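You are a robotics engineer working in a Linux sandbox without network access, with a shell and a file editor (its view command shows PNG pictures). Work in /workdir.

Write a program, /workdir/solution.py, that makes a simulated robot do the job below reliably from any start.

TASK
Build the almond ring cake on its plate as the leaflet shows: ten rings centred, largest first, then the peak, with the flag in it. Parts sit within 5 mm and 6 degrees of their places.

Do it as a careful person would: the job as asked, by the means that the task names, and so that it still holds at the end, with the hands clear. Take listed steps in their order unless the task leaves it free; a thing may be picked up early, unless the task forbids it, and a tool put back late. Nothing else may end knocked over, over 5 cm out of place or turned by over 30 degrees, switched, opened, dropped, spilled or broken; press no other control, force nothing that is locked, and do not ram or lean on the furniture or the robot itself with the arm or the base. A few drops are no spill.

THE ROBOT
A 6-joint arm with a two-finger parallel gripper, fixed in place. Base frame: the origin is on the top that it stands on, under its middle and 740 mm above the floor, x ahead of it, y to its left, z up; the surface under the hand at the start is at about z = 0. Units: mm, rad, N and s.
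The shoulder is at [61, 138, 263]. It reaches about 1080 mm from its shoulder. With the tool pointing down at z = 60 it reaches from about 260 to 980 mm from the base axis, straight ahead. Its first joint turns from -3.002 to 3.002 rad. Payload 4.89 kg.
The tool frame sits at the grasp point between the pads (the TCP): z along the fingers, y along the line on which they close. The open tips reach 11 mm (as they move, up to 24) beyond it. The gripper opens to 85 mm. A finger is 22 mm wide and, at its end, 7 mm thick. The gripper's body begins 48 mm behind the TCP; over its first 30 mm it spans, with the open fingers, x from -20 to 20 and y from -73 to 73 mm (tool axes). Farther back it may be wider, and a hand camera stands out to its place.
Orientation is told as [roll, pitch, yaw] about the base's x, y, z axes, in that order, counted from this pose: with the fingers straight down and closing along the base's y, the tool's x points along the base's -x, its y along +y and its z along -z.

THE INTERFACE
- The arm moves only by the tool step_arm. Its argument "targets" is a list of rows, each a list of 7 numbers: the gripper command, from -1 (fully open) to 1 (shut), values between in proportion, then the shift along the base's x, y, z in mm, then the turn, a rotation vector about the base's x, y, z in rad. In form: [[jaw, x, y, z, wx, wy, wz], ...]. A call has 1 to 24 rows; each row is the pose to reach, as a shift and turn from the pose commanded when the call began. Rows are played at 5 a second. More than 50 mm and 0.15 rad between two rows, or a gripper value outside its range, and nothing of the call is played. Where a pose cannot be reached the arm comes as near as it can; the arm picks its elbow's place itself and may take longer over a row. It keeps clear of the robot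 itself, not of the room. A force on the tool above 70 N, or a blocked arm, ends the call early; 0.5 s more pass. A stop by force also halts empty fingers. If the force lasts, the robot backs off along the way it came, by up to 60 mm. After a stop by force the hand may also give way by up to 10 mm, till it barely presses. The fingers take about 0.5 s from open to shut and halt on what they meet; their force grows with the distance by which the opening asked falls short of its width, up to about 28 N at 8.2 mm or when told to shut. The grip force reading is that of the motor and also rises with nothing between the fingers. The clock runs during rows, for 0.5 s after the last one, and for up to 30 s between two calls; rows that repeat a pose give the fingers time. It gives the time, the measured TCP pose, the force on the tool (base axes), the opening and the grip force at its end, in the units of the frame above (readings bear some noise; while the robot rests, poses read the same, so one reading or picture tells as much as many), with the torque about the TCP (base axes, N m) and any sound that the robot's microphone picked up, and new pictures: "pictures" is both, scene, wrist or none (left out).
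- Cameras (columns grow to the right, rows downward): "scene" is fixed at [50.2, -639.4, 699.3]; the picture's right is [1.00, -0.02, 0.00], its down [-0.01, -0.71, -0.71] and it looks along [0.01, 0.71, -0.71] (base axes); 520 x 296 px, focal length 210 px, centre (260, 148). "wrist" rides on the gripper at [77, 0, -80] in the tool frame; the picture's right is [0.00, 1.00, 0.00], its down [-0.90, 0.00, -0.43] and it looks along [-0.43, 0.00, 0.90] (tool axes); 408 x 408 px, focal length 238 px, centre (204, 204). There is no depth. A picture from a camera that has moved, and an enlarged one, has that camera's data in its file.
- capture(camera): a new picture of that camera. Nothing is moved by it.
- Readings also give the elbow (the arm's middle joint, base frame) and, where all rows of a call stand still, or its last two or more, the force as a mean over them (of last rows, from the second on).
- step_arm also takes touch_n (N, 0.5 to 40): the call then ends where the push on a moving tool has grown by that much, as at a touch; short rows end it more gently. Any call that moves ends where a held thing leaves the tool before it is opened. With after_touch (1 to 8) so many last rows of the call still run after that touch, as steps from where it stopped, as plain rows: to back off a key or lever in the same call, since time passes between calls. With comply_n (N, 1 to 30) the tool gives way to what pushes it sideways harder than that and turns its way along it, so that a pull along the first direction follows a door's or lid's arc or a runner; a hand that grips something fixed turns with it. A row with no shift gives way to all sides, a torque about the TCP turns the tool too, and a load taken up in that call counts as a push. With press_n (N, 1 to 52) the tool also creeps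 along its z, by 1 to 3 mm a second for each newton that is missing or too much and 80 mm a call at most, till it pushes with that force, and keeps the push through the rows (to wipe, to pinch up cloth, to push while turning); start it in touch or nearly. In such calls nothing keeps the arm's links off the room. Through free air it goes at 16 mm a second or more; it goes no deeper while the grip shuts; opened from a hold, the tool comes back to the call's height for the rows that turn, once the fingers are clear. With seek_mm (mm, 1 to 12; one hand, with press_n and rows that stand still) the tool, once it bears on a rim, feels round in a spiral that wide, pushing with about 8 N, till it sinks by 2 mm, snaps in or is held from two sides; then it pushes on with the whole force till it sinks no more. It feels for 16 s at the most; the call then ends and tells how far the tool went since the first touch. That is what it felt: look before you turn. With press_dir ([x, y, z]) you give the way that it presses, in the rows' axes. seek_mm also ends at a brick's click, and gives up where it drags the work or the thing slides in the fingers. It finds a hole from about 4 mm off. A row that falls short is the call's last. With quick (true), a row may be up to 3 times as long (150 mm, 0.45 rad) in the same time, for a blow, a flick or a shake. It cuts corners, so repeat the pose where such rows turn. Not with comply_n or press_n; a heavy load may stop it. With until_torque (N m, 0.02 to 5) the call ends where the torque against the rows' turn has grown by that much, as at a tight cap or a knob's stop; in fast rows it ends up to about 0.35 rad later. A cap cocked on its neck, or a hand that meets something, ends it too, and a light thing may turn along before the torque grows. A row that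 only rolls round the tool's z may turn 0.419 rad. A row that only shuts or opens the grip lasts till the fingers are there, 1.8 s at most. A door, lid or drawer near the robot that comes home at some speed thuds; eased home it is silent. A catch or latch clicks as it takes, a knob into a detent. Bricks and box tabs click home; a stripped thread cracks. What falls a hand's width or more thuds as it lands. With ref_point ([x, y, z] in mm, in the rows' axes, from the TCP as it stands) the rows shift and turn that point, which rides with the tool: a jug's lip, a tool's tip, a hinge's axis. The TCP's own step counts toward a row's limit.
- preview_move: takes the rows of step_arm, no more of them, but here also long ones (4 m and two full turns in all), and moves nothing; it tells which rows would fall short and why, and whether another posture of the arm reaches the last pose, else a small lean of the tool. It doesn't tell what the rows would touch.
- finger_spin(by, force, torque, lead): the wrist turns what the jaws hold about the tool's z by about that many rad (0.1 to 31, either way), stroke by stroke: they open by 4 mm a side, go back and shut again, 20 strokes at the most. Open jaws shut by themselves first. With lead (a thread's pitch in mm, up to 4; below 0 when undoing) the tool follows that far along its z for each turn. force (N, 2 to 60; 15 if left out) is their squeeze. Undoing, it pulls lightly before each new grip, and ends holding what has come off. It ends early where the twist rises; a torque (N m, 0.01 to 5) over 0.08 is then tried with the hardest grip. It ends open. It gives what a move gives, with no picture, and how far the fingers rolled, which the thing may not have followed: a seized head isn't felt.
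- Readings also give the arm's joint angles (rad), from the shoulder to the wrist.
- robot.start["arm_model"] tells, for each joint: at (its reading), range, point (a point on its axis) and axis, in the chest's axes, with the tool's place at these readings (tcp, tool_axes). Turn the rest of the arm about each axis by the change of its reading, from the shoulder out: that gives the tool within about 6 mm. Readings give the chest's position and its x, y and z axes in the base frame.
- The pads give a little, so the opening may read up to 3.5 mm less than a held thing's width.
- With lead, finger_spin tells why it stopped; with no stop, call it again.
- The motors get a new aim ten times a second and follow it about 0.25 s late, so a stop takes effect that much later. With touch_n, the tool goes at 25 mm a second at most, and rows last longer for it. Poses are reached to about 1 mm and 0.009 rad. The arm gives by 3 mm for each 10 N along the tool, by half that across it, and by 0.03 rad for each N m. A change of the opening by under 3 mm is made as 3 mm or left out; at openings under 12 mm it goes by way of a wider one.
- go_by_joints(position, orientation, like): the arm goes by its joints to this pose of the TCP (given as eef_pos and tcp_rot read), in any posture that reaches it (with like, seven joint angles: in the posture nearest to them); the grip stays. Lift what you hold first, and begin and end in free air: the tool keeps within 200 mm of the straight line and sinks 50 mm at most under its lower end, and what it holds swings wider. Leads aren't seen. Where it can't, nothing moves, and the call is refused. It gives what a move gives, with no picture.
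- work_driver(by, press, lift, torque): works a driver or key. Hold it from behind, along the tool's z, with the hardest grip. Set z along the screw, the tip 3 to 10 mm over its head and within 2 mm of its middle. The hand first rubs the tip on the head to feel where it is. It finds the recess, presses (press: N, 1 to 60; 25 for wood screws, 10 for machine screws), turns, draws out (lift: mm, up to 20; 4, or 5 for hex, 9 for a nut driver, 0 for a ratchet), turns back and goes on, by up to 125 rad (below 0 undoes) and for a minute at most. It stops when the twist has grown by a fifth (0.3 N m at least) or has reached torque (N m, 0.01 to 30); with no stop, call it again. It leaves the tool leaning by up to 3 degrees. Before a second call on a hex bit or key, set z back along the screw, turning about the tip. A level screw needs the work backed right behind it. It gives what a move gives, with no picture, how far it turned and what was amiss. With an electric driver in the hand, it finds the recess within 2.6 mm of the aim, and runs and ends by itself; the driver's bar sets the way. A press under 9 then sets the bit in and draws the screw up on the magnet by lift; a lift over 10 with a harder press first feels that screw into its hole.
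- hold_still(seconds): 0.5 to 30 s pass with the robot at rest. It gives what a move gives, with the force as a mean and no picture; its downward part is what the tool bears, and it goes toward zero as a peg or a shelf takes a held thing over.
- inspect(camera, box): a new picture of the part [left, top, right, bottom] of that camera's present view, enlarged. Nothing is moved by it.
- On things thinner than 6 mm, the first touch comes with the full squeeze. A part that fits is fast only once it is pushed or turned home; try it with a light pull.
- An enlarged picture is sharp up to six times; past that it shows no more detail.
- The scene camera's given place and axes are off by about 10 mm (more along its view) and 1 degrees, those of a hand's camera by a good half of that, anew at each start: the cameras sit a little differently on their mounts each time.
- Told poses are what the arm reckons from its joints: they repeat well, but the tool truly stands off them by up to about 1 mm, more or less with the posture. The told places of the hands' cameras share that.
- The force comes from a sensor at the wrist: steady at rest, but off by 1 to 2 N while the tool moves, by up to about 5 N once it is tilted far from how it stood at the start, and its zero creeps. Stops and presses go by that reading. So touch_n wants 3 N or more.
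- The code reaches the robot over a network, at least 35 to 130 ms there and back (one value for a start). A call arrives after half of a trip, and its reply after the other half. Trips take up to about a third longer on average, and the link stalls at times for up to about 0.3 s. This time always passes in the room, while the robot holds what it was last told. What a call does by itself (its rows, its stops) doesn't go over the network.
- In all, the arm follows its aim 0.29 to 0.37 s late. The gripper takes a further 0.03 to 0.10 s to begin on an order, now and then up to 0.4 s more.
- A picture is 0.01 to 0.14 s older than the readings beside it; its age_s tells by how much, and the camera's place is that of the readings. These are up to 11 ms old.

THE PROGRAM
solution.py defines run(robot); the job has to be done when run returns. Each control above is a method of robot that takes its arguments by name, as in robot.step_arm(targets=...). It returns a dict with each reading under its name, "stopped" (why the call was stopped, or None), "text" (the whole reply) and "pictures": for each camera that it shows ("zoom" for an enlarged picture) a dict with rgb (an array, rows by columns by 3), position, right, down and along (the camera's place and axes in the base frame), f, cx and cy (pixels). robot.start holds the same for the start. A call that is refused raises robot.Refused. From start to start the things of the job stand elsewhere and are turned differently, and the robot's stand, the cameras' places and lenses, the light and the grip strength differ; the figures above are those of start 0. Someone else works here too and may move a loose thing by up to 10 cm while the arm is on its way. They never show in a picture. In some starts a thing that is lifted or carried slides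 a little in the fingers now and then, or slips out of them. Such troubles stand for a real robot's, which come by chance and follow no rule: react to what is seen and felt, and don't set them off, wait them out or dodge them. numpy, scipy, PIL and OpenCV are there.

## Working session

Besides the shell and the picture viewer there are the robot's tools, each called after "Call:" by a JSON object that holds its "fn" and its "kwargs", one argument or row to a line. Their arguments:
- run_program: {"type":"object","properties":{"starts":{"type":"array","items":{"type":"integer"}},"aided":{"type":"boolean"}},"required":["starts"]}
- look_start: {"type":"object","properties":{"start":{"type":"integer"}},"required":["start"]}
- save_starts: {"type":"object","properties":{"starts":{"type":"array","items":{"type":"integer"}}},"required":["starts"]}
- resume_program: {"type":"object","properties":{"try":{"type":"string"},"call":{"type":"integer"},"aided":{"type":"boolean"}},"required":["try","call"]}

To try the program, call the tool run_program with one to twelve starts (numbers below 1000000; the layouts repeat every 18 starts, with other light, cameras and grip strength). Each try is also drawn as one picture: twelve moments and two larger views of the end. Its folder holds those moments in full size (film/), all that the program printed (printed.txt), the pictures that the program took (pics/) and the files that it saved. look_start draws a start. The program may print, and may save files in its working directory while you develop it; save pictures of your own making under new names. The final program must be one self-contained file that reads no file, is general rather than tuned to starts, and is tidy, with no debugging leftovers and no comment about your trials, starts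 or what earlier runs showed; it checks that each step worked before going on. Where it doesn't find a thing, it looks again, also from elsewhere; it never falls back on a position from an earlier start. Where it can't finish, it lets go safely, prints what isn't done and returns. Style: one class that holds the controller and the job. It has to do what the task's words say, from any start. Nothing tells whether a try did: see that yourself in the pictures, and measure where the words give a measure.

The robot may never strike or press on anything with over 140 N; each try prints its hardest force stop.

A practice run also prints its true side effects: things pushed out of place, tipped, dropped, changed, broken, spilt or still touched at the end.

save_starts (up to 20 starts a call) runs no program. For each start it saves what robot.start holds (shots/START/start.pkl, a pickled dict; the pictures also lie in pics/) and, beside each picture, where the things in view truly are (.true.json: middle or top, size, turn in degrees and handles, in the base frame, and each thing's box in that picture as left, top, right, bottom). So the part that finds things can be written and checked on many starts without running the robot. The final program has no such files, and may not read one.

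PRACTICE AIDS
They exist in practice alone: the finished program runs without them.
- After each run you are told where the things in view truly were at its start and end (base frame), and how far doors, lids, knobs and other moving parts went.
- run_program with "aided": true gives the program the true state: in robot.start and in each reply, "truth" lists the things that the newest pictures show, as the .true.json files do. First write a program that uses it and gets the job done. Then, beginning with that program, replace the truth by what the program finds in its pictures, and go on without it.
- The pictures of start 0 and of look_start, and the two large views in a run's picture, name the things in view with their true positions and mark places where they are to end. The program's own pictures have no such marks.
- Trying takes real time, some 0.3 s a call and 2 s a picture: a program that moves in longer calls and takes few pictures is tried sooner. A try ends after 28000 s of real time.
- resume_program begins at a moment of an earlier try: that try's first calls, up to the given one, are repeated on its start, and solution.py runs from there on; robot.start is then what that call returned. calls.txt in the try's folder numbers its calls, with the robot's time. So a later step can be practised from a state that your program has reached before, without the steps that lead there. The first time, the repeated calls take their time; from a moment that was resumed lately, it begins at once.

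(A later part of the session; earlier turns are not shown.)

```bash
cd /workdir; cat src/c_eye.py
```

```text
    # ------------------------------------------------------------------ pictures

    def snap(self):
        return self.make_view(self.robot.capture(camera="wrist")["pictures"]["wrist"])

    def make_view(self, picture):
        told = camera_pose(picture)
        red, green, blue = np.moveaxis(picture["rgb"] * self.gains, 2, 0)
        colours = np.dstack([np.minimum(red - blue, 2.5 * (green - blue)),
                             red - 2 * green + blue, blue - 1.3 * red])
        return Record(told=told, focal=picture["f"], colours=colours, red=red,
                      centre=np.array([picture["cx"], picture["cy"]]) - 0.5,
                      hand=told @ self.hand_in_camera, opening=self.reading["opening"])

    def camera(self, view):
        return view.told @ self.mount

    def project(self, view, points):
        seen = local(self.camera(view), points)
        return seen[..., :2] / np.maximum(seen[..., 2:], 1.0) * view.focal + view.centre

    def unproject(self, view, pixel, height):
        camera = self.camera(view)
        ray = camera[:3, :3] @ np.append((np.asarray(pixel) - view.centre) / view.focal, 1)
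        return camera[:3, 3] + ray * (height - camera[2, 3]) / min(ray[2], -0.05)

    def mask(self, view, hulls):
        """A picture that is zero within the hulls of point sets, and one elsewhere."""
        free = np.ones(view.red.shape, np.float32)
        for points in hulls:
            pixels = np.clip(self.project(view, points), -9999, 9999).astype(np.int32)
            cv2.fillConvexPoly(free, cv2.convexHull(pixels), 0)
        return free

    def free_of_hand(self, view):
        return self.mask(view, [carry_over(view.hand, box) for box in hand_boxes(view.opening)])

    def table_colours(self, view):
        """The view's colours without the hand and the leaflet's drawings."""
        free = self.free_of_hand(view)
        if self.leaflet is not None:
            sheet = grid((-LEAFLET_HALF, LEAFLET_HALF), [0], [0])
            sheet = carry_over(self.leaflet, np.vstack([sheet, sheet + LEAFLET_LENGTH * LEAFLET_SLOPE]))
            if local(self.camera(view), sheet)[:, 2].min() > 10:
                free *= self.mask(view, [sheet])
        return view.colours * free[..., None]

    def plan_view(self, view, image, corner, size, cell, height):
        """The image as it would lie on a level plane, in cells counted from a corner."""
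        xs, ys = np.meshgrid(np.arange(size) * cell + corner[0], np.arange(size) * cell + corner[1])
        return sample(image, self.project(view, np.dstack([xs, ys, np.full(xs.shape, height)])))

    def viewpoint(self, target, distance, yaw, lean, side):
        """A clear tool pose that has the target in plain sight, turned as nearly as can be as asked."""
        heading = np.arctan2(*(target - self.arm.base)[1::-1])
        choices = sorted(itertools.product((0, 0.4, -0.4, 0.9, -0.9, 1.5, -1.5), (0, 0.15, 0.3, 0.45, 0.6),
                                           (0, 50, 120)), key=lambda c: abs(c[0]) + 3 * c[1] + c[2] / 40)
        hands = []
        for turn, outward, farther in choices:
            hand = spin(heading, -outward) @ spin(yaw + turn, lean + SIGHT_UPRIGHT, side) @ TOOL_DOWN
            hand[:3, 3] = target - hand[:3, :3] @ (CAMERA_AT + (distance + farther) * CLEAR_SIGHT)
            hands.append(hand)
        return next((hand for hand, room in zip(hands, self.clearance(hands)) if room > 22), None)

    def look(self, *sights):
        """Pictures for (target, distance, yaw, lean, side), as far as the arm gets to take them."""
        views = []
        for sight in sights:
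            hand = self.viewpoint(*sight)
            way = None if hand is None else self.route(self.hand, hand)
            if way is not None:
                self.play(way)
                views.append(self.snap())
        return views

    # ------------------------------------------------------------------ fitting outlines

    def stands_out(self, part, eye, points, channels):
        """Which lines of sight pass by the other baked parts, and do not end under the plate."""
        free = np.ones(len(points), bool)
        sight = unit(points - eye)
        if part is not self.plate:
            top = self.plate.pose[:3, 3] - eye
            crossings = sight * top[2] / np.minimum(sight[:, 2:], -0.01)
            free = (points[:, 2] > PLATE_TOP - 4) | (np.linalg.norm(crossings - top, axis=1) > PLATE_RADIUS)
        for other in self.things(but=part) + [self.held] * (self.held not in (None, part)):
            middle = other.pose[:3, 3] + RING_HEIGHT / 2 * UP - eye
            depths = sight @ middle
            near = free & (channels != RED) & (middle @ middle - depths ** 2 < (other.radius + 8) ** 2)
            if other is not self.plate and near.any():
                depths = depths[near, None] + np.arange(-other.radius - 8, other.radius + 8, 3.0)
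                probes = eye + sight[near, None] * depths[..., None]
                free[near] = (part_distance(other, probes, exact=True) > (other is self.flag)).all(1)
        return free

    def edges(self, view, part, frame, reach):
        """Seeks the part's outline in a view, up to reach on either side of where frame puts it."""
        eye = self.camera(view)[:3, 3]
        model, normals, channels = outline(part, local(frame, eye))
        points, normals = carry_over(frame, model), normals @ frame[:3, :3].T
        pixel = max(local(self.camera(view), frame[:3, 3])[2], 40) / view.focal
        half = int(np.ceil(max(reach / pixel, 1.5) * 2))
        offsets = np.arange(-half - 6, half + 7) * pixel / 2
        pixels = self.project(view, points[:, None] + normals[:, None] * offsets[:, None])
        free = sample(self.free_of_hand(view), pixels) > 0.99
        rows = np.arange(len(points))
        values = sample(view.colours, pixels)[rows, :, channels]
        if part.kind in ("ring", "peak"):
            values = ndimage.grey_closing(values, (1, int(3.0 / pixel) | 1))      # fills in the icing
        if part is self.plate:
            width = max(2.0, 2.4 / pixel)
            drop = -ndimage.gaussian_filter1d(values, width, axis=1, order=2) * width ** 2
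            plain = drop > 4.5
        else:
            drop = -ndimage.gaussian_filter1d(values, 1.5, axis=1, order=1) * 5
            plain = (drop > 14) & (np.roll(ndimage.maximum_filter1d(values, 5, axis=1), 3, axis=1) > 40)
        usable = ndimage.minimum_filter1d(free, 9, axis=1)
        seen = usable[:, half + 6].copy()
        seen[seen] = self.stands_out(part, eye, (points + 2.5 * pixel * normals)[seen], channels[seen])
        crest = (drop >= np.roll(drop, 1, axis=1)) & (drop >= np.roll(drop, -1, axis=1))
        strength = np.where(usable & crest & plain, drop, 0)
        strength *= 1 - 0.5 * (offsets / offsets[-7]) ** 2
        best = strength[:, 6:-6].argmax(1) + 6
        before, at, after = (drop[rows, best + shift] for shift in (-1, 0, 1))
        fine = np.clip((before - after) / (2 * np.minimum(before - 2 * at + after, -1e-6)), -0.5, 0.5)
        found = seen & (strength[rows, best] > 0)
        places = points + normals * (offsets[best] + fine * pixel / 2)[:, None]
        return Record(model=model[found], normals=normals[found], places=places[found], pixel=pixel,
                      seen=seen.sum(), total=len(points), view=view)

    @staticmethod
    def misses(edges, frame):
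        return ((edges.places - carry_over(frame, edges.model)) * edges.normals).sum(1)

    def agreement(self, part, view, frame):
        """How many outline points a view could show, and how many of them it does show."""
        edges = self.edges(view, part, frame, 2.0)
        slack = 0.6 * edges.pixel + (0.9 if part is self.peak else 0.45)      # icing frays the peak's outline
        return edges.seen, (abs(self.misses(edges, frame)) < slack).sum()

    def fit(self, part, views, start, reach, doubt):
        """The pose near start that fits the views best, and how much of its outline they bear out.

        A held part moves about the pinch, in the tool's axes, and looks squashed between the pads.
        """
        pivot, prior, firmness = pose(start[:3, 3]), np.zeros(7), np.maximum(doubt, 1e-5) ** -2.0
        if part is self.held:
            pivot = views[0].hand @ pose((tip_reach(views[0].opening) - 5) * UP)
            prior[6] = 2 * doubt[6]
        elif part is not self.flag:
            pivot, firmness[5] = start, 1e10        # a turn about a round part's axis does not show
        state = prior.copy()

        def placed(squash):
            return pivot @ np.diag([1, 1 - squash, 1, 1]) @ pose(state[:3], state[3:6]) @ np.linalg.inv(pivot) @ start

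        for span in (reach, reach * 0.6, max(reach * 0.3, 2.0), 2.0):
            found = [self.edges(view, part, placed(state[6]), span) for view in views]
            for _ in range(3):
                frame = placed(state[6])
                matrix, vector = np.diag(firmness), (prior - state) * firmness
                for edges in found:
                    misses, normals = self.misses(edges, frame), edges.normals @ pivot[:3, :3]
                    arms = local(pivot, carry_over(frame, edges.model)) - state[:3]
                    slopes = np.column_stack([normals, np.cross(arms, normals), -(arms * normals)[:, 1]])
                    scale = 0.2 * span + 0.3 * edges.pixel
                    weights = 0.1 / scale ** 2 / (1 + (misses / scale) ** 2)
                    matrix += slopes.T @ (slopes * weights[:, None])
                    vector += slopes.T @ (misses * weights)
                state += np.linalg.solve(matrix, vector)
        seen, met = np.sum([self.agreement(part, view, placed(state[6])) for view in views], axis=0)
        return Record(pose=placed(0.0), seen=seen, share=met / max(seen, 40))

    def settle(self, part, views, start, reach):
        """Fits a part at rest. A round one is taken to lie level unless a tilt fits clearly better."""
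        if len(views) < 2:
            return self.fit(part, views, start, reach, LEVEL)
        if part is self.flag:
            return self.fit(part, views, start, reach, ANYHOW)
        flat = self.fit(part, views, righted(start), reach, FLAT)
        if part is self.plate or self.convincing(part, flat):
            return flat
        tilted = self.fit(part, views, start, reach, ANYHOW)
        return tilted if tilted.share > flat.share + 0.1 else flat

    def convincing(self, part, fit):
        """Whether a fit leaves no need to try others. A round part on its seat can only lie level."""
        on_seat = part is not self.flag and np.linalg.norm(fit.pose[:3, 3] - self.seat(part)) < 6
        return fit.share > (SURE if on_seat and fit.seen > 60 else CERTAIN)

    def has_slid(self, before, after):
        """Whether the held part's markings have left the pixels that they had in an earlier view."""
        part, cover = self.held, np.zeros(before.red.shape, np.float32)
        centres = carry_over(before.hand @ self.hold, part.body[:, :3])
        radii = (part.body[:, 3] + 1) * before.focal / local(self.camera(before), centres)[:, 2].clip(30)
        for pixel, radius in zip(self.project(before, centres).astype(int).tolist(), radii):
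            cv2.circle(cover, pixel, int(radius), 1, -1)
        marks = []
        for view in (before, after):
            tint = view.colours[..., RED if part is self.flag else BAKED].clip(0) / (view.red + 20)
            marks.append(cv2.morphologyEx(cv2.GaussianBlur(tint, (0, 0), 0.7), cv2.MORPH_BLACKHAT,
                                          np.ones((15, 15) if part is self.flag else (7, 7), np.uint8)))
        marked = (marks[0] > 0.2) & (cover * self.free_of_hand(before) > 0)
        self.kept = np.minimum(marks[1][marked] / marks[0][marked], 1).sum() / max(marked.sum(), 1), marked.sum()
        return np.minimum(marks[1][marked] / marks[0][marked], 1).sum() < 0.58 * marked.sum()

    # ------------------------------------------------------------------ finding things

    def round_guesses(self, part, view, height):
        """Places on a level where the view shows something like this round part."""
        cell, eye = 2.0, self.camera(view)[:3, 3]
        size = int(2.3 * max(eye[2] - height, 20) / cell)
        corner = self.unproject(view, view.centre * (1, 0.7), height)[:2] - size * cell / 2
        plate = part.kind == "plate"
        image = self.table_colours(view)[..., BLUE if plate else BAKED]
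        plan = self.plan_view(view, image, corner, size, cell, height + (0 if plate else 9))
        inner, outer = -20 if part is self.peak else part.radius - RING_WALL, part.radius
        if plate:
            plan = 5 * np.clip(cv2.morphologyEx(plan, cv2.MORPH_TOPHAT, np.ones((5, 5), np.uint8)), 0, 30)
            inner, outer = PLATE_LINE - 3, PLATE_LINE + 3
        steps = np.arange(-(outer // cell) - 6, outer // cell + 7) * cell
        radius = np.hypot(*np.meshgrid(steps, steps))
        on = (radius >= inner) & (radius <= outer)
        off = (radius >= inner - 9) & (radius <= outer + 9) & ((radius < inner - 2) | (radius > outer + 2))
        response = cv2.filter2D(plan, -1, on / on.sum() - off / off.sum())
        guesses = []
        for _ in range(3):
            row, column = np.unravel_index(response.argmax(), response.shape)
            if response[row, column] < 18:
                break
            guesses.append(pose((corner[0] + column * cell, corner[1] + row * cell, height)))
            cv2.circle(response, (int(column), int(row)), 8, 0, -1)
        return guesses

    def flag_guesses(self, view, views, heights):
        """Poses, lying or standing, that put the flag's cloth on a red patch of one of the views."""
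        red = cv2.GaussianBlur(self.table_colours(view)[..., RED], (0, 0), 1.0)
        patches = cv2.morphologyEx((red > 55).astype(np.uint8), cv2.MORPH_CLOSE, np.ones((9, 9), np.uint8))
        _, _, stats, middles = cv2.connectedComponentsWithStats(patches)
        largest = np.argsort(-stats[1:, cv2.CC_STAT_AREA])[:3] + 1
        attitudes = [(0, 0)] + list(itertools.product((-np.pi / 2, np.pi / 2), (-0.4, 0, 0.4)))
        turns = np.array([spin(yaw, 0, tip) @ spin(roll)
                          for yaw in np.radians(range(0, 360, 8)) for tip, roll in attitudes])
        marks = ((RED, 1, grid((7, 21, 29), [0], (19, 34))),
                 (RED, -1, np.vstack([grid([14], [0], (19, 26.5, 34)), grid((7, 25), [0], (10, 26.5, 43))])),
                 (BAKED, 1, grid([0], [0], (-20, -13, -3, 3))),
                 (BAKED, -0.5, grid((-8, 8), [0], (-20, -14))))
        images = [cv2.GaussianBlur(each.colours, (0, 0), 1.0) for each in views]
        scored = []
        for middle, height in itertools.product(middles[largest], heights):
            frames = turns.copy()
            frames[:, :3, 3] = self.unproject(view, middle, height) - turns[:, :3, :3] @ CLOTH_MIDDLE
            score = np.where(frames[:, 2, 3] > 0, 0.0, -np.inf)
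            for (channel, sign, points), (each, image) in itertools.product(marks, zip(views, images)):
                places = points @ frames[:, :3, :3].transpose(0, 2, 1) + frames[:, None, :3, 3]
                score += sign * np.clip(sample(image, self.project(each, places))[..., channel], 0, 150).mean(1)
            scored += [(score[index], frames[index]) for index in np.argsort(-score)[:2]]
        return [frame for _, frame in sorted(scored, key=lambda pair: -pair[0])[:3]]

    def showing(self, views, frame):
        """Those of the views whose picture takes in a place."""
        return [view for view in views
                if (abs(self.project(view, frame[:3, 3]) - view.centre) < view.centre).all()]

    def spot(self, part, views, levels=(BOARD_TOP,)):
        """Fits for a part that lies on one of the levels or near its last place, the best first."""
        guesses = [] if part.pose is None else [part.pose]
        for view in views:
            if part.kind == "flag":
                heights = [level + up for level in levels for up in (-4, 4, 14)]
                heights.append(HOLDER_TOP + BEAD_HALF + CLOTH_MIDDLE[2])
                heights += [carry_over(frame, CLOTH_MIDDLE)[2] for frame in guesses[:1]]
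                guesses += self.flag_guesses(view, views, heights)
                continue
            for guess in (guess for level in levels for guess in self.round_guesses(part, view, level)):
                if all(np.linalg.norm(guess[:3, 3] - other[:3, 3]) > 5 for other in guesses):
                    guesses.append(guess)
        fits = []
        for guess in guesses:
            showing = self.showing(views, guess)
            if showing:
                fits.append(self.settle(part, showing, guess, 4.0 if part is self.flag else 8.0))
        return sorted((fit for fit in fits if self.possible(part, fit.pose)), key=lambda fit: -fit.share)

    def possible(self, part, frame):
        """Whether a part could be there without sinking into the table, the plate or the cake."""
        if part is self.plate:
            return True
        body = carry_over(frame, part.body[:, :3])
        gaps = [part_distance(other, body, exact=True) for other in [self.plate] + self.parts[:self.level]
                if other is not part]
        return (np.min(gaps + [body[:, 2]], axis=0) - part.body[:, 3]).min() > -4.5

    def find_leaflet(self, views):
        """Finds the leaflet by its rows of brown drawings between blank gutters."""
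        cell, size, pad = 7.0, 290, 45
        corner = np.array([-450.0, -1015.0])
        images = [cv2.GaussianBlur(np.clip(view.colours[..., BAKED], 0, 70), (0, 0), 1.5) for view in views]
        plans = {way: [self.plan_view(view, image, corner, size, cell, way * LEAFLET_SLOPE[2])
                       for view, image in zip(views, images)] for way in LEAFLET_DRAWINGS}
        masks = {way: [self.plan_view(view, self.free_of_hand(view), corner, size, cell, way * LEAFLET_SLOPE[2])
                       for view in views] for way in LEAFLET_DRAWINGS}

        def shifted(plan, shift):
            column, row = np.round(shift[:2] / cell).astype(int) + pad
            return plan[..., row:row + size - 2 * pad, column:column + size - 2 * pad]

        inks = {way: np.array(plans[way]) * masks[way] for way in plans}
        blanks = {way: np.where(np.array(masks[way]) > 0.99, plans[way], 70).astype(np.float32) for way in plans}
        best, leaflet = 0.0, None
        for yaw in np.radians(np.arange(0, 360, 2.5)):
            turn, score = spin(yaw)[:3, :3], 0.0
            gutter = turn[:, 0] * LEAFLET_GUTTER
            for way, xs in LEAFLET_DRAWINGS.items():
                for x in xs:
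                    place = turn @ (way * LEAFLET_SLOPE + (x, 0, 0))
                    blank = np.maximum(shifted(blanks[way], place - gutter), shifted(blanks[way], place + gutter))
                    score = score + np.maximum((shifted(inks[way], place) - blank).max(0), 0)
            if score.max() > best:
                row, column = np.unravel_index(score.argmax(), score.shape)
                best, leaflet = score.max(), pose((*(corner + (np.array([column, row]) + pad) * cell), 0)) @ spin(yaw)
        return leaflet if best > 15 * sum(len(xs) for xs in LEAFLET_DRAWINGS.values()) else None

    def holes(self, views, middle, reach):
        """Places on a level round a point, and how much they look like a hole in something brown."""
        cell, size = 0.5, int(4 * reach)
        disc = cv2.getStructuringElement(cv2.MORPH_ELLIPSE, (21, 21))
        corner, darkness = middle[:2] - reach, np.inf
        for view in views:
            red, baked = (self.plan_view(view, image, corner, size, cell, middle[2])
                          for image in (view.red, view.colours[..., BAKED].copy()))
            around, brown = (cv2.morphologyEx(plan, cv2.MORPH_CLOSE, disc) for plan in (red, baked))
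            depth = (brown > 20) * (around - red) / (around + 10)
            darkness = np.minimum(darkness, cv2.GaussianBlur(depth, (0, 0), 3))
        xs, ys = np.meshgrid(np.arange(size) * cell + corner[0], np.arange(size) * cell + corner[1])
        return np.dstack([xs, ys, np.full(xs.shape, middle[2])]).reshape(-1, 3), darkness.ravel()

    def find_holder(self, views):
        """Notes the flag's wooden holder, known by its black hole, if it stands near the flag."""
        places, darkness = self.holes(views, np.append(self.flag.pose[:2, 3], HOLDER_TOP), 70)
        darkness[self.distance_from_things(places - 10 * UP) < HOLDER_RADIUS - 1] = 0
        if darkness.max() > HOLE:
            wall = spokes(14) * (HOLDER_RADIUS - 2.5) + places[darkness.argmax()]
            self.holder = balls(np.vstack([wall - depth * UP for depth in (2, 7, 12)]), 3.0)

    def find_mouth(self, view):
        """Brings the peak's place up to date by its hole; tells whether the view shows that."""
        mouth = carry_over(self.peak.pose, (PEAK_HEIGHT - 0.5) * UP)
        places, darkness = self.holes([view], mouth, 16)
        darkness[np.linalg.norm(places - mouth, axis=1) > 5] = 0
        if darkness.max() > HOLE:
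            self.peak.pose = pose(places[darkness.argmax()] - mouth) @ self.peak.pose
        return darkness.max() > HOLE

    def calibrate(self, views):
        """Finds the camera's mount, and the plate, from views of the plate; tells how well they agree."""
        self.mount = np.eye(4)
        starts = [self.spot(self.plate, [view], PLATE_TOP + np.arange(-24, 25, 8)) for view in views]
        if not all(starts):
            return 0.0
        # The plate's thin inner line looks like the broad one of a plate that stands lower.
        starts = [max(fits, key=lambda fit: fit.share + fit.pose[2, 3] / 200).pose for fits in starts]
        origin = np.append(starts[0][:2, 3], PLATE_TOP)
        starts = [np.linalg.inv(view.told) @ start for view, start in zip(views, starts)]
        doubt = np.array([100, 100, 1.5, 6, 6, 10, 0.015, 0.015, 0.015])
        state = np.zeros(9)
        for scale in (10.0, 3.0, 1.5, 0.5, 0.3):
            matrix, vector = np.diag(doubt ** -2), -state / doubt ** 2
            frame = pose(origin + state[:3])
            for view, start in zip(views, starts):
                camera = self.camera(view)
                edges = self.edges(view, self.plate, camera @ start if scale > 1 else frame, 2.5)
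                misses, normals = self.misses(edges, frame), edges.normals @ camera[:3, :3]
                slopes = np.hstack([edges.normals, -normals, -np.cross(local(camera, edges.places), normals)])
                weights = 0.3 / (1 + (misses / scale) ** 2) / min(scale, 0.5) ** 2
                matrix += slopes.T @ (slopes * weights[:, None])
                vector += slopes.T @ (misses * weights)
            state += np.linalg.solve(matrix, vector)
            self.mount = pose(state[3:6], state[6:])
        self.plate.pose = pose(origin + state[:3])
        counts = np.array([self.agreement(self.plate, view, self.plate.pose) for view in views])
        return np.sort(counts[:, 1] / np.maximum(counts[:, 0], 50))[1]       # one view may be too faint
```

```bash
cd /workdir; head -c 29000 src/d_job.py
```

```text
    # ------------------------------------------------------------------ the first look, the leaflet

    def overview(self, places, swing=0.0):
        """Pictures of the work top from high up."""
        return self.look(*[(self.arm.base * (1, 1, 0) + spin(heading + swing)[:3, 0] * distance, 560, yaw, 0, 0)
                           for heading, distance, yaw in places])

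    def survey(self):
        """Finds leaflet and plate, calibrates the camera, makes room for the arm, finds the parts."""
        self.clear_hand()
        views = []
        for swing in (0.0, 0.3, 0.6):
            views += self.overview(AHEAD, swing)
            leaflet = self.find_leaflet(views)
            plates = [fit for fit in self.spot(self.plate, views, [PLATE_TOP]) if fit.share > LIKELY]
            if plates and leaflet is not None:
                break
        else:
            raise LookupError("the plate or the leaflet is not to be seen")
        self.note_leaflet(leaflet)
        self.plate.pose = pose((*plates[0].pose[:2, 3], PLATE_TOP))
        well_measured = self.measure_plate(0.0) > 6
        self.recheck_leaflet(views, 0.0)
        self.leaflet_home = self.leaflet
        views = self.make_room() or views
        if not (well_measured or any(self.measure_plate(turn) for turn in (0.0, 0.3, -0.3))):
            raise LookupError("the pictures of the plate do not agree")
        self.take_stock(views + self.overview(TO_THE_RIGHT), self.parts)
        self.first_places = [part.pose[:3, 3].copy() for part in self.things()
                             if part.kind == "ring" and tilt_of(part.pose) < 0.1]

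    def measure_plate(self, turn):
        """Calibrates the camera on the plate; tells from how many views, or zero if they disagree."""
        views = self.look(*[(self.plate.pose[:3, 3] + (0, aside, 0), distance, yaw + turn, lean, side)
                            for aside, distance, yaw, lean, side in CALIBRATION])
        if len(views) > 4 and self.calibrate(views) > SURE:
            return len(views)
        self.mount = np.eye(4)
        return 0

    def recheck_leaflet(self, views, slack):
        leaflet = self.find_leaflet(views)
        if leaflet is not None and np.linalg.norm((leaflet - self.leaflet)[:3, 3]) > slack:
            self.note_leaflet(leaflet)

    def shift_leaflet(self, by):
        """Takes the leaflet by its top edge, moves it along itself just off the table, and looks."""
        edge = self.leaflet @ pose(LEAFLET_LENGTH * LEAFLET_SLOPE) @ spin(0, 0, -np.pi / 6)
        way, back = pose(by * self.leaflet[:3, 0]), pose((0, 0, -70))
        grips = np.array([edge @ spin(0, lean) @ spin(turn) @ TOOL_DOWN
                          for lean in (0, 0.2, -0.2, 0.4, -0.4, 0.6, -0.6) for turn in (0, np.pi)])
        grips = grips[np.min([self.clearance(hands @ back, 60) for hands in (grips, way @ grips)], 0) > 15]
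        grips = grips[self.posture(grips).able & self.posture(way @ grips).able]
        if not len(grips):
            raise LookupError("the leaflet is in the arm's way and cannot be taken")
        grip = grips[abs(self.posture(grips[:2]).angles[:, 3]).argmin()]
        self.opening = 60.0
        self.travel(grip @ back)
        if not self.move(grip, 5.0, 4.0):
            self.set_opening(0, 4)
            self.move(pose(3 * UP) @ grip, 2.0)
            self.move(pose(3 * UP) @ way @ grip, 5.0, 6.0)
            self.move(pose(-3 * UP) @ self.hand, 1.5, 4.0)
            self.note_leaflet(pose((self.hand - grip)[:3, 3] * (1, 1, 0)) @ self.leaflet)
            self.set_opening(60.0, 4)
        self.move(self.hand @ back, 12.0)
        self.opening = FULLY_OPEN
        views = self.overview(AHEAD)
        self.recheck_leaflet(views, 15.0)
        return views

    def make_room(self):
        """Moves the leaflet out of the shoulder's sweep; gives the pictures taken after that."""
        views = []
        for _ in range(3):
            if self.least_swing <= -np.pi:
                break
            views = self.shift_leaflet(min(range(-300, 301, 3), key=lambda by: (
                self.swing_limit(self.leaflet @ pose((by, 0, 0)), 12.0), abs(by))))
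        return views

    def put_leaflet_back(self):
        for _ in range(3):
            by = local(self.leaflet, self.leaflet_home[:3, 3])[0]
            if abs(by) < 20:
                break
            self.shift_leaflet(by)

    # ------------------------------------------------------------------ keeping track of the parts

    def seat(self, part):
        """The point where a part belongs."""
        return self.plate.pose[:3, 3] + part.seat * UP

    def seated(self, part, slack, lean):
        off = part.pose[:3, 3] - self.seat(part)
        return np.hypot(off[0], off[1]) < slack and abs(off[2]) < 3.5 and tilt_of(part.pose) < lean

    def planted(self):
        """Whether the flag's pin is in the peak."""
        tip = local(self.peak.pose, carry_over(self.flag.pose, PIN_END * UP))
        return np.hypot(tip[0], tip[1]) < 5 and 0 < tip[2] < 18 and tilt_of(self.flag.pose) < 0.35

    def on_plate(self, frame, beyond=0.0):
        return np.linalg.norm((frame - self.plate.pose)[:2, 3]) < PLATE_RADIUS + beyond

    def cake_top(self):
        return self.plate.pose[2, 3] + self.level * RING_HEIGHT

    def loose(self):
        return [part for part in self.parts[self.level:] if part is not self.held]

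    def take_stock(self, views, parts):
        """Notes where the views show the parts; each place goes to the part that fits it best."""
        finds = [(fit, part) for part in parts for fit in self.spot(part, views) if fit.share > LIKELY]
        taken = []
        for fit, part in sorted(finds, key=lambda find: -find[0].share):
            rivals = [other for other in taken if other is part or self.flag not in (part, other)
                      and np.linalg.norm((other.pose - fit.pose)[:3, 3]) < 12]
            if not rivals:
                part.pose = fit.pose
                taken.append(part)

    def levels(self, part):
        """The heights on which a part may lie."""
        heights = {BOARD_TOP, PLATE_TOP, max(round(part.pose[2, 3]), 0)}
        if self.on_plate(part.pose, 100):
            heights |= {round(self.cake_top()), round(self.cake_top() - RING_HEIGHT)}
        return sorted(heights)

    def search(self, part, views):
        """The best fit for a part: at its last place, else anywhere in the views, else leaning."""
        fits = [self.settle(part, views, part.pose, 5.0)]
        fits[0].share *= self.possible(part, fits[0].pose)
        if fits[0].share < CERTAIN and part is self.flag and self.on_plate(part.pose):
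            perch = pose(carry_over(self.peak.pose, (PEAK_HEIGHT + BEAD_HALF) * UP))
            fits += [self.settle(part, views, perch @ spin(yaw, 0.06), 4.0)
                     for yaw in np.radians(range(0, 360, 10))]
        if not any(self.convincing(part, fit) for fit in fits):
            fits += self.spot(part, views, self.levels(part))
        best = max(fits, key=lambda fit: fit.share)
        if best.share > 0.25 and part is not self.flag and not self.convincing(part, best):
            starts = [righted(best.pose) @ pose(part.radius * tilt / 2 * UP, tilt * axis)
                      for axis in spokes(6) for tilt in (0.25, 0.55)]
            fits = [self.fit(part, views, start, 8.0, ANYHOW) for start in starts]
            fits = [fit for fit in fits if fit.share > best.share + 0.1 and self.possible(part, fit.pose)]
            best = max([best] + fits, key=lambda fit: fit.share)
        return best

    def close_look(self, part, yaw):
        """Measures a part near its last known place; tells whether it is there."""
        for _ in range(3):
            target = carry_over(part.pose, 10 * UP)
            leans = ((0, 0.6), (0, 0), (0, -0.6)) if self.on_plate(part.pose) else ((0, 0.5), (0, 0))
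            if part is self.flag and tilt_of(part.pose) < LYING:
                leans = ALL_SIDES
            views = self.look(*[(target, 150 + 1.5 * part.radius, yaw, *lean) for lean in leans])
            if len(views) < 2:
                return False
            found = self.search(part, views)
            if found.share < SURE:
                return False
            moved = np.linalg.norm((found.pose - part.pose)[:3, 3]) > 25
            part.pose = found.pose
            if not moved:
                if part is self.flag or not self.seated(part, 5.0, UPRIGHT):
                    self.check_neighbours(part, views)
                return True
        return False

    def check_neighbours(self, part, views):
        """Brings up to date the places of the loose parts round a part, and of what bears the flag."""
        missing = []
        for other in self.loose() + [self.peak] * (self.parts[self.level] is self.flag):
            showing = [] if other is part or other.pose is None else self.showing(views, other.pose)
            if showing:
                found = self.settle(other, showing, other.pose, 6.0)
                if found.share > SURE and found.seen > 40:
                    other.pose = found.pose
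                elif found.seen > 60 and other in self.loose():
                    missing.append(other)
        self.take_stock(views, missing)
        if part is self.flag and not self.on_plate(part.pose):
            self.find_holder(views)

    def locate(self, part):
        """Finds a part: where it was, else round that place, else anywhere on the work top."""
        for attempt, yaw in enumerate((0.0, 1.2, -1.2, 0.0, 0.6)):
            if attempt == 1 and part.pose is not None:
                views = self.look(*[(part.pose[:3, 3], 400, yaw, 0.0, side) for side in (0.4, -0.4)])
                fits = self.spot(part, views, self.levels(part))
                if fits and fits[0].share > LIKELY:
                    part.pose = fits[0].pose
            elif attempt > 1 or part.pose is None:
                self.take_stock(self.overview(AHEAD + TO_THE_RIGHT, 0.2 * yaw), self.loose())
            if part.pose is not None and self.close_look(part, yaw):
                return
        raise LookupError(f"the {part.name} is not to be found")

    def inspect_cake(self):
        """Looks at the cake from all sides; goes back to the first part that is out of its place."""
        target = self.plate.pose[:3, 3] + self.level * RING_HEIGHT / 2 * UP
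        views = self.look(*[(target, 300, 0.0, *lean) for lean in ALL_SIDES])
        plates = [fit for fit in self.spot(self.plate, views, [PLATE_TOP]) if fit.share > SURE]
        if not plates:
            raise RuntimeError("the plate is not to be seen")
        shift = (plates[0].pose - self.plate.pose)[:3, 3] * (1, 1, 0)
        for part in [self.plate] + self.parts[:self.level]:
            part.pose = pose(shift) @ part.pose
        for level, part in reversed(list(enumerate(self.parts[:self.level]))):
            on_top = level == self.level - 1
            if on_top:
                found = self.settle(part, views, part.pose, 6.0)
            else:
                found = self.fit(part, views, part.pose, 6.0, LEVEL)
            if found.share > (SURE if on_top else LIKELY):
                part.pose = found.pose
            if not self.seated(part, 4.6, 0.1) or (on_top and found.share < SURE):
                self.level = level
        self.cake_in_doubt = False

    def lying_on(self, part):
        """The loose part that has to come off this one first, or else the part itself."""
        body = carry_over(part.pose, part.body[:, :3])
        for other in self.loose():
            if other is not part and other.pose is not None:
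                higher = carry_over(other.pose, other.body[:, :3])[:, 2].mean() > body[:, 2].mean() + 1
                touching = (part_distance(other, body) < part.body[:, 3] + 3).any()
                if higher and touching and part_distance(other, body + 10 * UP).min() < part.body[:, 3].max() - 5:
                    return self.lying_on(other)
        return part

    # ------------------------------------------------------------------ taking a part

    def round_grips(self, part):
        """Large rings are taken by the wall, small ones and the peak across."""
        if part.radius >= 40:
            hole = np.sqrt((part.radius - RING_WALL) ** 2 - (FINGER_WIDTH / 2) ** 2)
            width, play = part.radius - hole, 14
            offsets = (part.radius - width / 2, width / 2 - part.radius)
        else:
            width, play, offsets = 2 * part.radius, 18, (0,)
        for yaw, offset, tilt in itertools.product(np.radians(range(0, 360, 15)), offsets, TILTS):
            frame = part.pose @ spin(yaw) @ pose((0, offset, 8))
            for depth in (5.5, 3.0):
                yield Record(hand=pinch(frame, tilt, width, depth), width=width,
                             opening=min(width + play, FULLY_OPEN), cost=3 * abs(tilt) + 5.5 - depth)

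    def flag_grips(self, flag):
        """The flag is taken by its bead: across the pole if it lies, beside the cloth if it stands."""
        lying = tilt_of(flag.pose) > LYING
        along, width = flag.pose[:3, 2 if lying else 0], 2 * BEAD_RADIUS
        shifts = (0, -5, 5, -9) if lying else (0,)
        for turn, skew, tilt, play, shift in itertools.product((0, np.pi), (0, 0.15, -0.15), TILTS,
                                                               (14, 8), shifts):
            if abs(shift) * abs(tilt) < 3.7 and (shift <= 0 or abs(tilt) > 0.3):      # off the cloth
                frame = pose(flag.pose[:3, 3] + shift * along) @ spin(np.arctan2(along[1], along[0]))
                hand = pinch(frame @ spin(turn + skew), tilt, width, 4.8)
                cloth_hides_pin = not lying and hand[:3, 0] @ along > 0
                yield Record(hand=hand, width=width, opening=width + play,
                             cost=3 * abs(tilt) + 6 * abs(skew) + 0.1 * (14 - play) + 0.3 * abs(shift)
                             + 0.5 * cloth_hides_pin)

    def choose_grip(self, part):
        """The grip with the most room for fingers and arm, and from which the part can be seated."""
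        grips = list(self.flag_grips(part) if part is self.flag else self.round_grips(part))
        hands = np.array([grip.hand for grip in grips])
        wide = max(grip.opening for grip in grips)
        arm_room = np.minimum(self.clearance(hands, wide, at_work=True),
                              self.clearance(pose(HOVER * UP) @ hands, wide, at_work=True))
        twists = self.posture(hands).angles[:, 3]
        floor = min((carry_over(part.pose, part.body[:, :3])[:, 2] - part.body[:, 3]).min(), BOARD_TOP)
        snags, choices = np.vstack([self.holder, self.snags]), []
        for grip, room, twist in zip(grips, arm_room, twists):
            if room < 4:
                continue
            fingers = finger_balls(grip.opening)
            centres = carry_over(grip.hand, fingers[:, :3])
            way = centres + np.array([0, 6, 12, 19, 26])[:, None, None] * UP
            gap = (self.distance_from_things(way, but=part) - fingers[:, 3]).min()
            if gap > -1 and (centres[:, 2] - fingers[:, 3]).min() > floor:
                gaps = np.linalg.norm(way[..., None, :] - snags[:, :3], axis=-1) - snags[:, 3] - fingers[:, 3:]
                gap = gaps.min(initial=gap)
                grip.hold = np.linalg.inv(grip.hand) @ part.pose
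                grip.cost += (0.15 * abs(twist) + 3 * max(1 - gap / 10, 0) ** 2 + 2 * max(2 - gap, 0)
                              + 2 * max(1 - room / 45, 0) ** 2)
                choices.append(grip)
        if not choices:
            raise RuntimeError(f"there is no room to grip the {part.name}")
        choices = sorted(choices, key=lambda grip: grip.cost)
        direct = (grip for grip in choices if grip.cost < choices[0].cost + 4 and self.can_seat(part, grip.hold))
        return next(direct, choices[0]) if part is self.flag is self.parts[self.level] else choices[0]

    def can_seat(self, part, hold):
        """Whether a part, held so, can be set in its place; the flag with the camera above the peak."""
        if part is self.flag and (headroom(hold) > 9.5 or local(hold, CAMERA_AT)[2] < 0):
            return False
        return self.setting(pose(self.seat(part)), hold) is not None

    def pick(self, part):
        grip = self.choose_grip(part)
        self.opening = grip.opening
        self.travel(pose(HOVER * UP) @ grip.hand)
        if part is not self.flag or tilt_of(part.pose) > LYING:
            found = self.fit(part, [self.snap()], part.pose, 6.0, LEVEL)
            moved = np.linalg.norm((found.pose - part.pose)[:3, 3]) > 3
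            if found.seen > 40 and (found.share < LIKELY or moved):
                raise RuntimeError(f"the {part.name} has moved")
        if self.lower(grip.hand) > 2.0:
            tips = grid((-8, 0, 8), np.array([-1, 1]) * (self.opening / 2 + 3.5), [tip_reach(self.opening)])
            self.snags = np.vstack([self.snags, balls(carry_over(self.hand, tips), 1.0)])
            raise RuntimeError(f"something is in the way of the fingers at the {part.name}")
        self.squeeze(part, grip.width)
        if not self.holding() or self.reading["opening"] > grip.width + 4:
            self.set_opening(grip.opening)
            raise RuntimeError(f"the fingers missed the {part.name}")
        self.held, self.hold, self.misses_with_hold = part, grip.hold, 0
        self.hold[:3, 3] += local(self.hand, grip.hand[:3, 3]) * (1, 0, 1)
        if part is self.flag:                   # the pads turn the pole into their middle plane
            pole = self.hold[:3, 2]
            self.hold[:3, :3] = (pose(turn=np.cross(pole, unit(pole * (1, 0, 1)))) @ self.hold)[:3, :3]

    def squeeze(self, part, width):
        """Closes the fingers: firmly on the wooden flag, by degrees on a baked part.

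        The fingers make no small steps, so they open a little before each new try.
        """
        opening = width - (6.0 if part is self.flag else 1.0 if width < 25 else 2.6)
        for attempt in range(10):
            if attempt:
                self.set_opening(self.reading["opening"] + 4)
            self.set_opening(opening)
            force = self.reading["gripper_force"]
            if part is self.flag or force >= GENTLE[0] and (force <= GENTLE[1] or attempt > 4):
                return
            opening -= (np.mean(GENTLE) - force) / (5.0 if width < 25 else 3.6)

    def lift(self):
        """Lifts the part just taken; one that lies under the plate's rim is drawn out first."""
        body = carry_over(self.hand @ self.hold, self.held.body[:, :3]) - self.plate.pose[:3, 3]
        under = (PLATE_RADIUS + self.held.body[:, 3] - np.hypot(body[:, 0], body[:, 1]))[body[:, 2] < -3]
        if under.max(initial=-99) > -2:
            self.move(pose(unit(body.mean(0) * (1, 1, 0)) * (under.max() + 5) + 2 * UP) @ self.hand, 4.0, 2 * TOUCH)
        self.rise(LIFT)

    def lower(self, goal):
        """Goes down to a pose, the last of the way slowly; tells how far above it a touch stops the tool."""
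        near = pose(min(8.0, (self.hand - goal)[2, 3]) * UP) @ goal
        touched = self.play(self.line(self.hand, near, 5.0) + self.line(near, goal, 3.0), TOUCH)
        return (self.hand - goal)[2, 3] if touched else 0.0

    # ------------------------------------------------------------------ setting a part down

    def measure_hold(self):
        """Notes how the held part sits in the fingers; gives the view, or None if it tells nothing."""
        part, view = self.held, self.snap()
        part.pose = start = view.hand @ self.hold
        if part is self.flag and edge_on(local(start, self.camera(view)[:3, 3]), 0.25):
            return None
        doubt = PINCHED_FLAG if part is self.flag else PINCHED_CAKE
        found = self.fit(part, [view], start, 3.0, doubt)
        if found.share < CERTAIN:
            pinch_point = view.hand @ pose((tip_reach(view.opening) - 5) * UP)
            starts = [pinch_point @ pose((x, 0, z), (0, turn, 0)) @ np.linalg.inv(pinch_point) @ start
                      for x, z, turn in itertools.product((-5, 0, 5), (0, 5), (-0.2, 0, 0.2))]
            found = max([found] + [self.fit(part, [view], each, 5.0, doubt) for each in starts],
                        key=lambda fit: fit.share)
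        slides = carry_over(found.pose, part.body[:, :3]) - carry_over(start, part.body[:, :3])
        if found.share > SURE and np.linalg.norm(slides, axis=1).mean() > (0.5 if part is self.flag else 1.8):
            part.pose, self.hold = found.pose, np.linalg.inv(view.hand) @ found.pose
        return view

    def setting(self, target, hold):
        """The best tool pose that sets a part, held so, on target, turned anyhow about the upright."""
        hands = np.array([pose(target[:3, 3]) @ spin(yaw) @ pose(-target[:3, 3]) @ target @ np.linalg.inv(hold)
                          for yaw in np.radians(range(0, 360, 10))])
        back = hands @ pose((0, 0, -HOVER))
        room = np.min([self.clearance(each, at_work=True) for each in (hands, back, pose(HOVER * UP) @ hands)], 0)
        angles = self.posture(hands).angles
        cost = (0.15 * abs(angles - self.posture(self.hand[None]).angles).sum(1) + 0.15 * abs(angles[:, 3])
                + abs(angles[:, 2]) + 4 * np.maximum(1 - room / 70, 0) ** 2)
        return hands[np.where(room > 8, cost, np.inf).argmin()] if room.max() > 8 else None

    def bring(self, target, height):
        """Carries the held part over a target; gives the tool pose that sets it there."""
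        goal = self.setting(target, self.hold)
        if goal is None:
            raise RuntimeError(f"the {self.held.name} cannot be set down as it is held")
        self.travel(pose(height * UP) @ goal)
        return goal

    def go_beside_plate(self):
        """Holds the part next to the plate, where the camera sees it against the work top."""
        middle, around = (self.hand @ self.hold)[:3, 3], spokes(24)
        shifts = (self.plate.pose[:3, 3] + around * (PLATE_RADIUS + self.held.radius + 12) - middle) * (1, 1, 0)
        hands = np.array([pose(shift) @ self.hand for shift in shifts])
        cost = np.linalg.norm(shifts, axis=1) + 40 * (around @ self.hand[:3, 0])
        if self.on_plate(pose(middle), self.held.radius) or cost.min() > 60:
            for hand in hands[np.argsort(cost)[:10]]:
                way = self.route(self.hand, hand) if self.clearance([hand])[0] > 5 else None
                if way is not None:
                    self.play(way)
                    return

    def set_down(self, way, gap):
        """Follows a way that ends a gap over the held part's place and lets go, unless it meets something."""
        part = self.held
        if self.play(way, TOUCH, let_go=True):
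            if (self.hand - way[-1])[2, 3] > 6:
                self.cake_in_doubt |= self.on_plate(self.hand @ self.hold)
                raise RuntimeError(f"the {part.name} met something above its place")
            self.play([pose(1.5 * UP) @ self.hand], let_go=True)
        part.pose = pose(-gap * UP) @ part.pose
        if part is self.flag:
            self.move(self.hand @ pose((0, 0, -HOVER)), 8.0)
        else:
            self.rise(HOVER)

    def drop_in_place(self, goal):
        """Lets the held part go just above where a tool pose would set it, so that nothing is pressed."""
        self.set_down(self.line(self.hand, pose(LET_GO * UP) @ goal, 5.0), LET_GO)

    def put_on_cake(self):
        """Brings the held part over its seat, checks that neither has moved, and sets it there."""
        part = self.held
        self.misses_with_hold += 1
        self.go_beside_plate()
        before = self.measure_hold()
        goal = self.bring(pose(self.seat(part)), APPROACH + 8 * (part is self.flag))
        view = self.snap()
        if before is not None and self.has_slid(before, view):
            raise RuntimeError(f"the {part.name} has slid in the fingers")
        plate = self.fit(self.plate, [view], self.plate.pose, 5.0, LEVEL)
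        if plate.seen > 40 and (plate.share < LIKELY or np.linalg.norm((plate.pose - self.plate.pose)[:2, 3]) > 3):
            self.cake_in_doubt = True
            raise RuntimeError("the plate has moved")
        if part is not self.flag:
            self.drop_in_place(goal)
        elif self.find_mouth(view):
            self.plant_flag()
        else:
            self.cake_in_doubt = True
            raise RuntimeError("the hole in the peak is not to be seen")

    def plant_flag(self):
        """Sets the held flag upright in the peak, and draws the peak to the middle with the pin.

        The hole is wider than the pin, and the cloth's weight tips the flag unless it is let go
        without a drop, with the pin against the side of the hole that is away from the cloth.
        """
        now = self.hand @ self.hold
        perch = carry_over(self.peak.pose, (PEAK_HEIGHT + BEAD_HALF) * UP)
        resting = now[2, 3] - 4 * tilt_of(now) - 0.3        # a leaning bead stands on its rim
        height = min(resting, perch[2] + headroom(self.hold))
        middle, cloth = np.append(self.plate.pose[:2, 3], height), righted(now)[:3, 0]
        places = [(*perch[:2], max(now[2, 3], height + 1.2)), (*perch[:2], height + 1.2),
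                  middle + 1.5 * cloth + 1.2 * UP, middle - 1.2 * cloth + 1.2 * UP, middle - 1.4 * cloth]
        corners = [self.hand] + [pose(place - now[:3, 3]) @ righted(now) @ np.linalg.inv(self.hold)
                                 for place in places]
        way = [hand for a, b in zip(corners[:-1], corners[1:]) for hand in self.line(a, b, 1.3) + [b]]
        self.set_down(way, height - perch[2])

    def free_place(self, part):
        """A spot on the work top with room for a part; by choice one where a ring has lain."""
        places = np.array([(a + b) / 2 for a, b in itertools.combinations_with_replacement(self.first_places, 2)])
        between = np.array([a is not b for a, b in itertools.combinations_with_replacement(self.first_places, 2)])
        room = self.distance_from_things(places + 8 * UP) - part.radius
        for other in self.things():
            room = np.minimum(room, np.linalg.norm((places - other.pose[:3, 3])[:, :2], axis=1)
                              - other.radius - part.radius)
        reach = np.linalg.norm((places - self.arm.base)[:, :2], axis=1)
        way = np.linalg.norm(places - self.hand[:3, 3], axis=1)
        return places[np.argmax(np.minimum(room, 40) - 20 * between - way / 30 - abs(reach - 600) / 15)]

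    def put_aside(self):
        """Lays the held part on a free spot; the flag as flat as the hand can turn it."""
        part, attitudes = self.held, [np.eye(4)]
        if part is self.flag:
            self.measure_hold()
            attitudes = [spin(0, lean) @ TOOL_DOWN @ self.hold for lean in np.linspace(-0.8, 0.8, 17)]
            for attitude in attitudes:
                attitude[:3, 3] = 0
                attitude[2, 3] = (part.body[:, 3] - carry_over(attitude, part.body[:, :3])[:, 2]).max()
        place = pose(self.free_place(part))
        targets = [place @ attitude for attitude in sorted(attitudes, key=lambda each: abs(each[2, 2]))]
        target = next((each for each in targets if self.setting(each, self.hold) is not None), targets[0])
        target = self.bring(target, APPROACH) @ self.hold
        self.measure_hold()
        self.drop_in_place(target @ np.linalg.inv(self.hold))

    def let_go_by_feel(self):
        """Lowers the hand till it touches something, and opens it."""
        self.held = None
        self.move(pose((BOARD_TOP + FULLY_OPEN / 3 - self.hand[2, 3]) * UP) @ self.hand, 5.0, TOUCH)
        self.set_opening(self.reading["opening"] + 12)

    def clear_hand(self):
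        self.rise(max(SAFE_HEIGHT - self.hand[2, 3], 1), 30)

    # ------------------------------------------------------------------ the job

    def in_place(self, part):
        """Whether a part sits well; after some tries, whether it sits well enough."""
        slack, lean = (3.8, UPRIGHT) if self.tries < 8 else (4.4, 0.09)
        return self.seated(part, slack, lean) and (part is not self.flag or self.seated(self.peak, slack, 0.1))

    def advance(self):
        """Counts the next part if it is in its place, else does the next step towards that."""
        part = self.parts[self.level]
        self.tries += 1
        if self.held is None:
            self.opening = FULLY_OPEN
            self.locate(part)
            if self.in_place(part) and not self.cake_in_doubt:
                self.level, self.tries = self.level + 1, 0
                return
            planted = part is self.flag and self.planted()
            on_plate = self.on_plate(part.pose)
            if self.cake_in_doubt and (planted or self.seated(part, 5.0, UPRIGHT) or not on_plate):
                self.inspect_cake()
                return
            self.cake_in_doubt |= on_plate and not planted
     
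```

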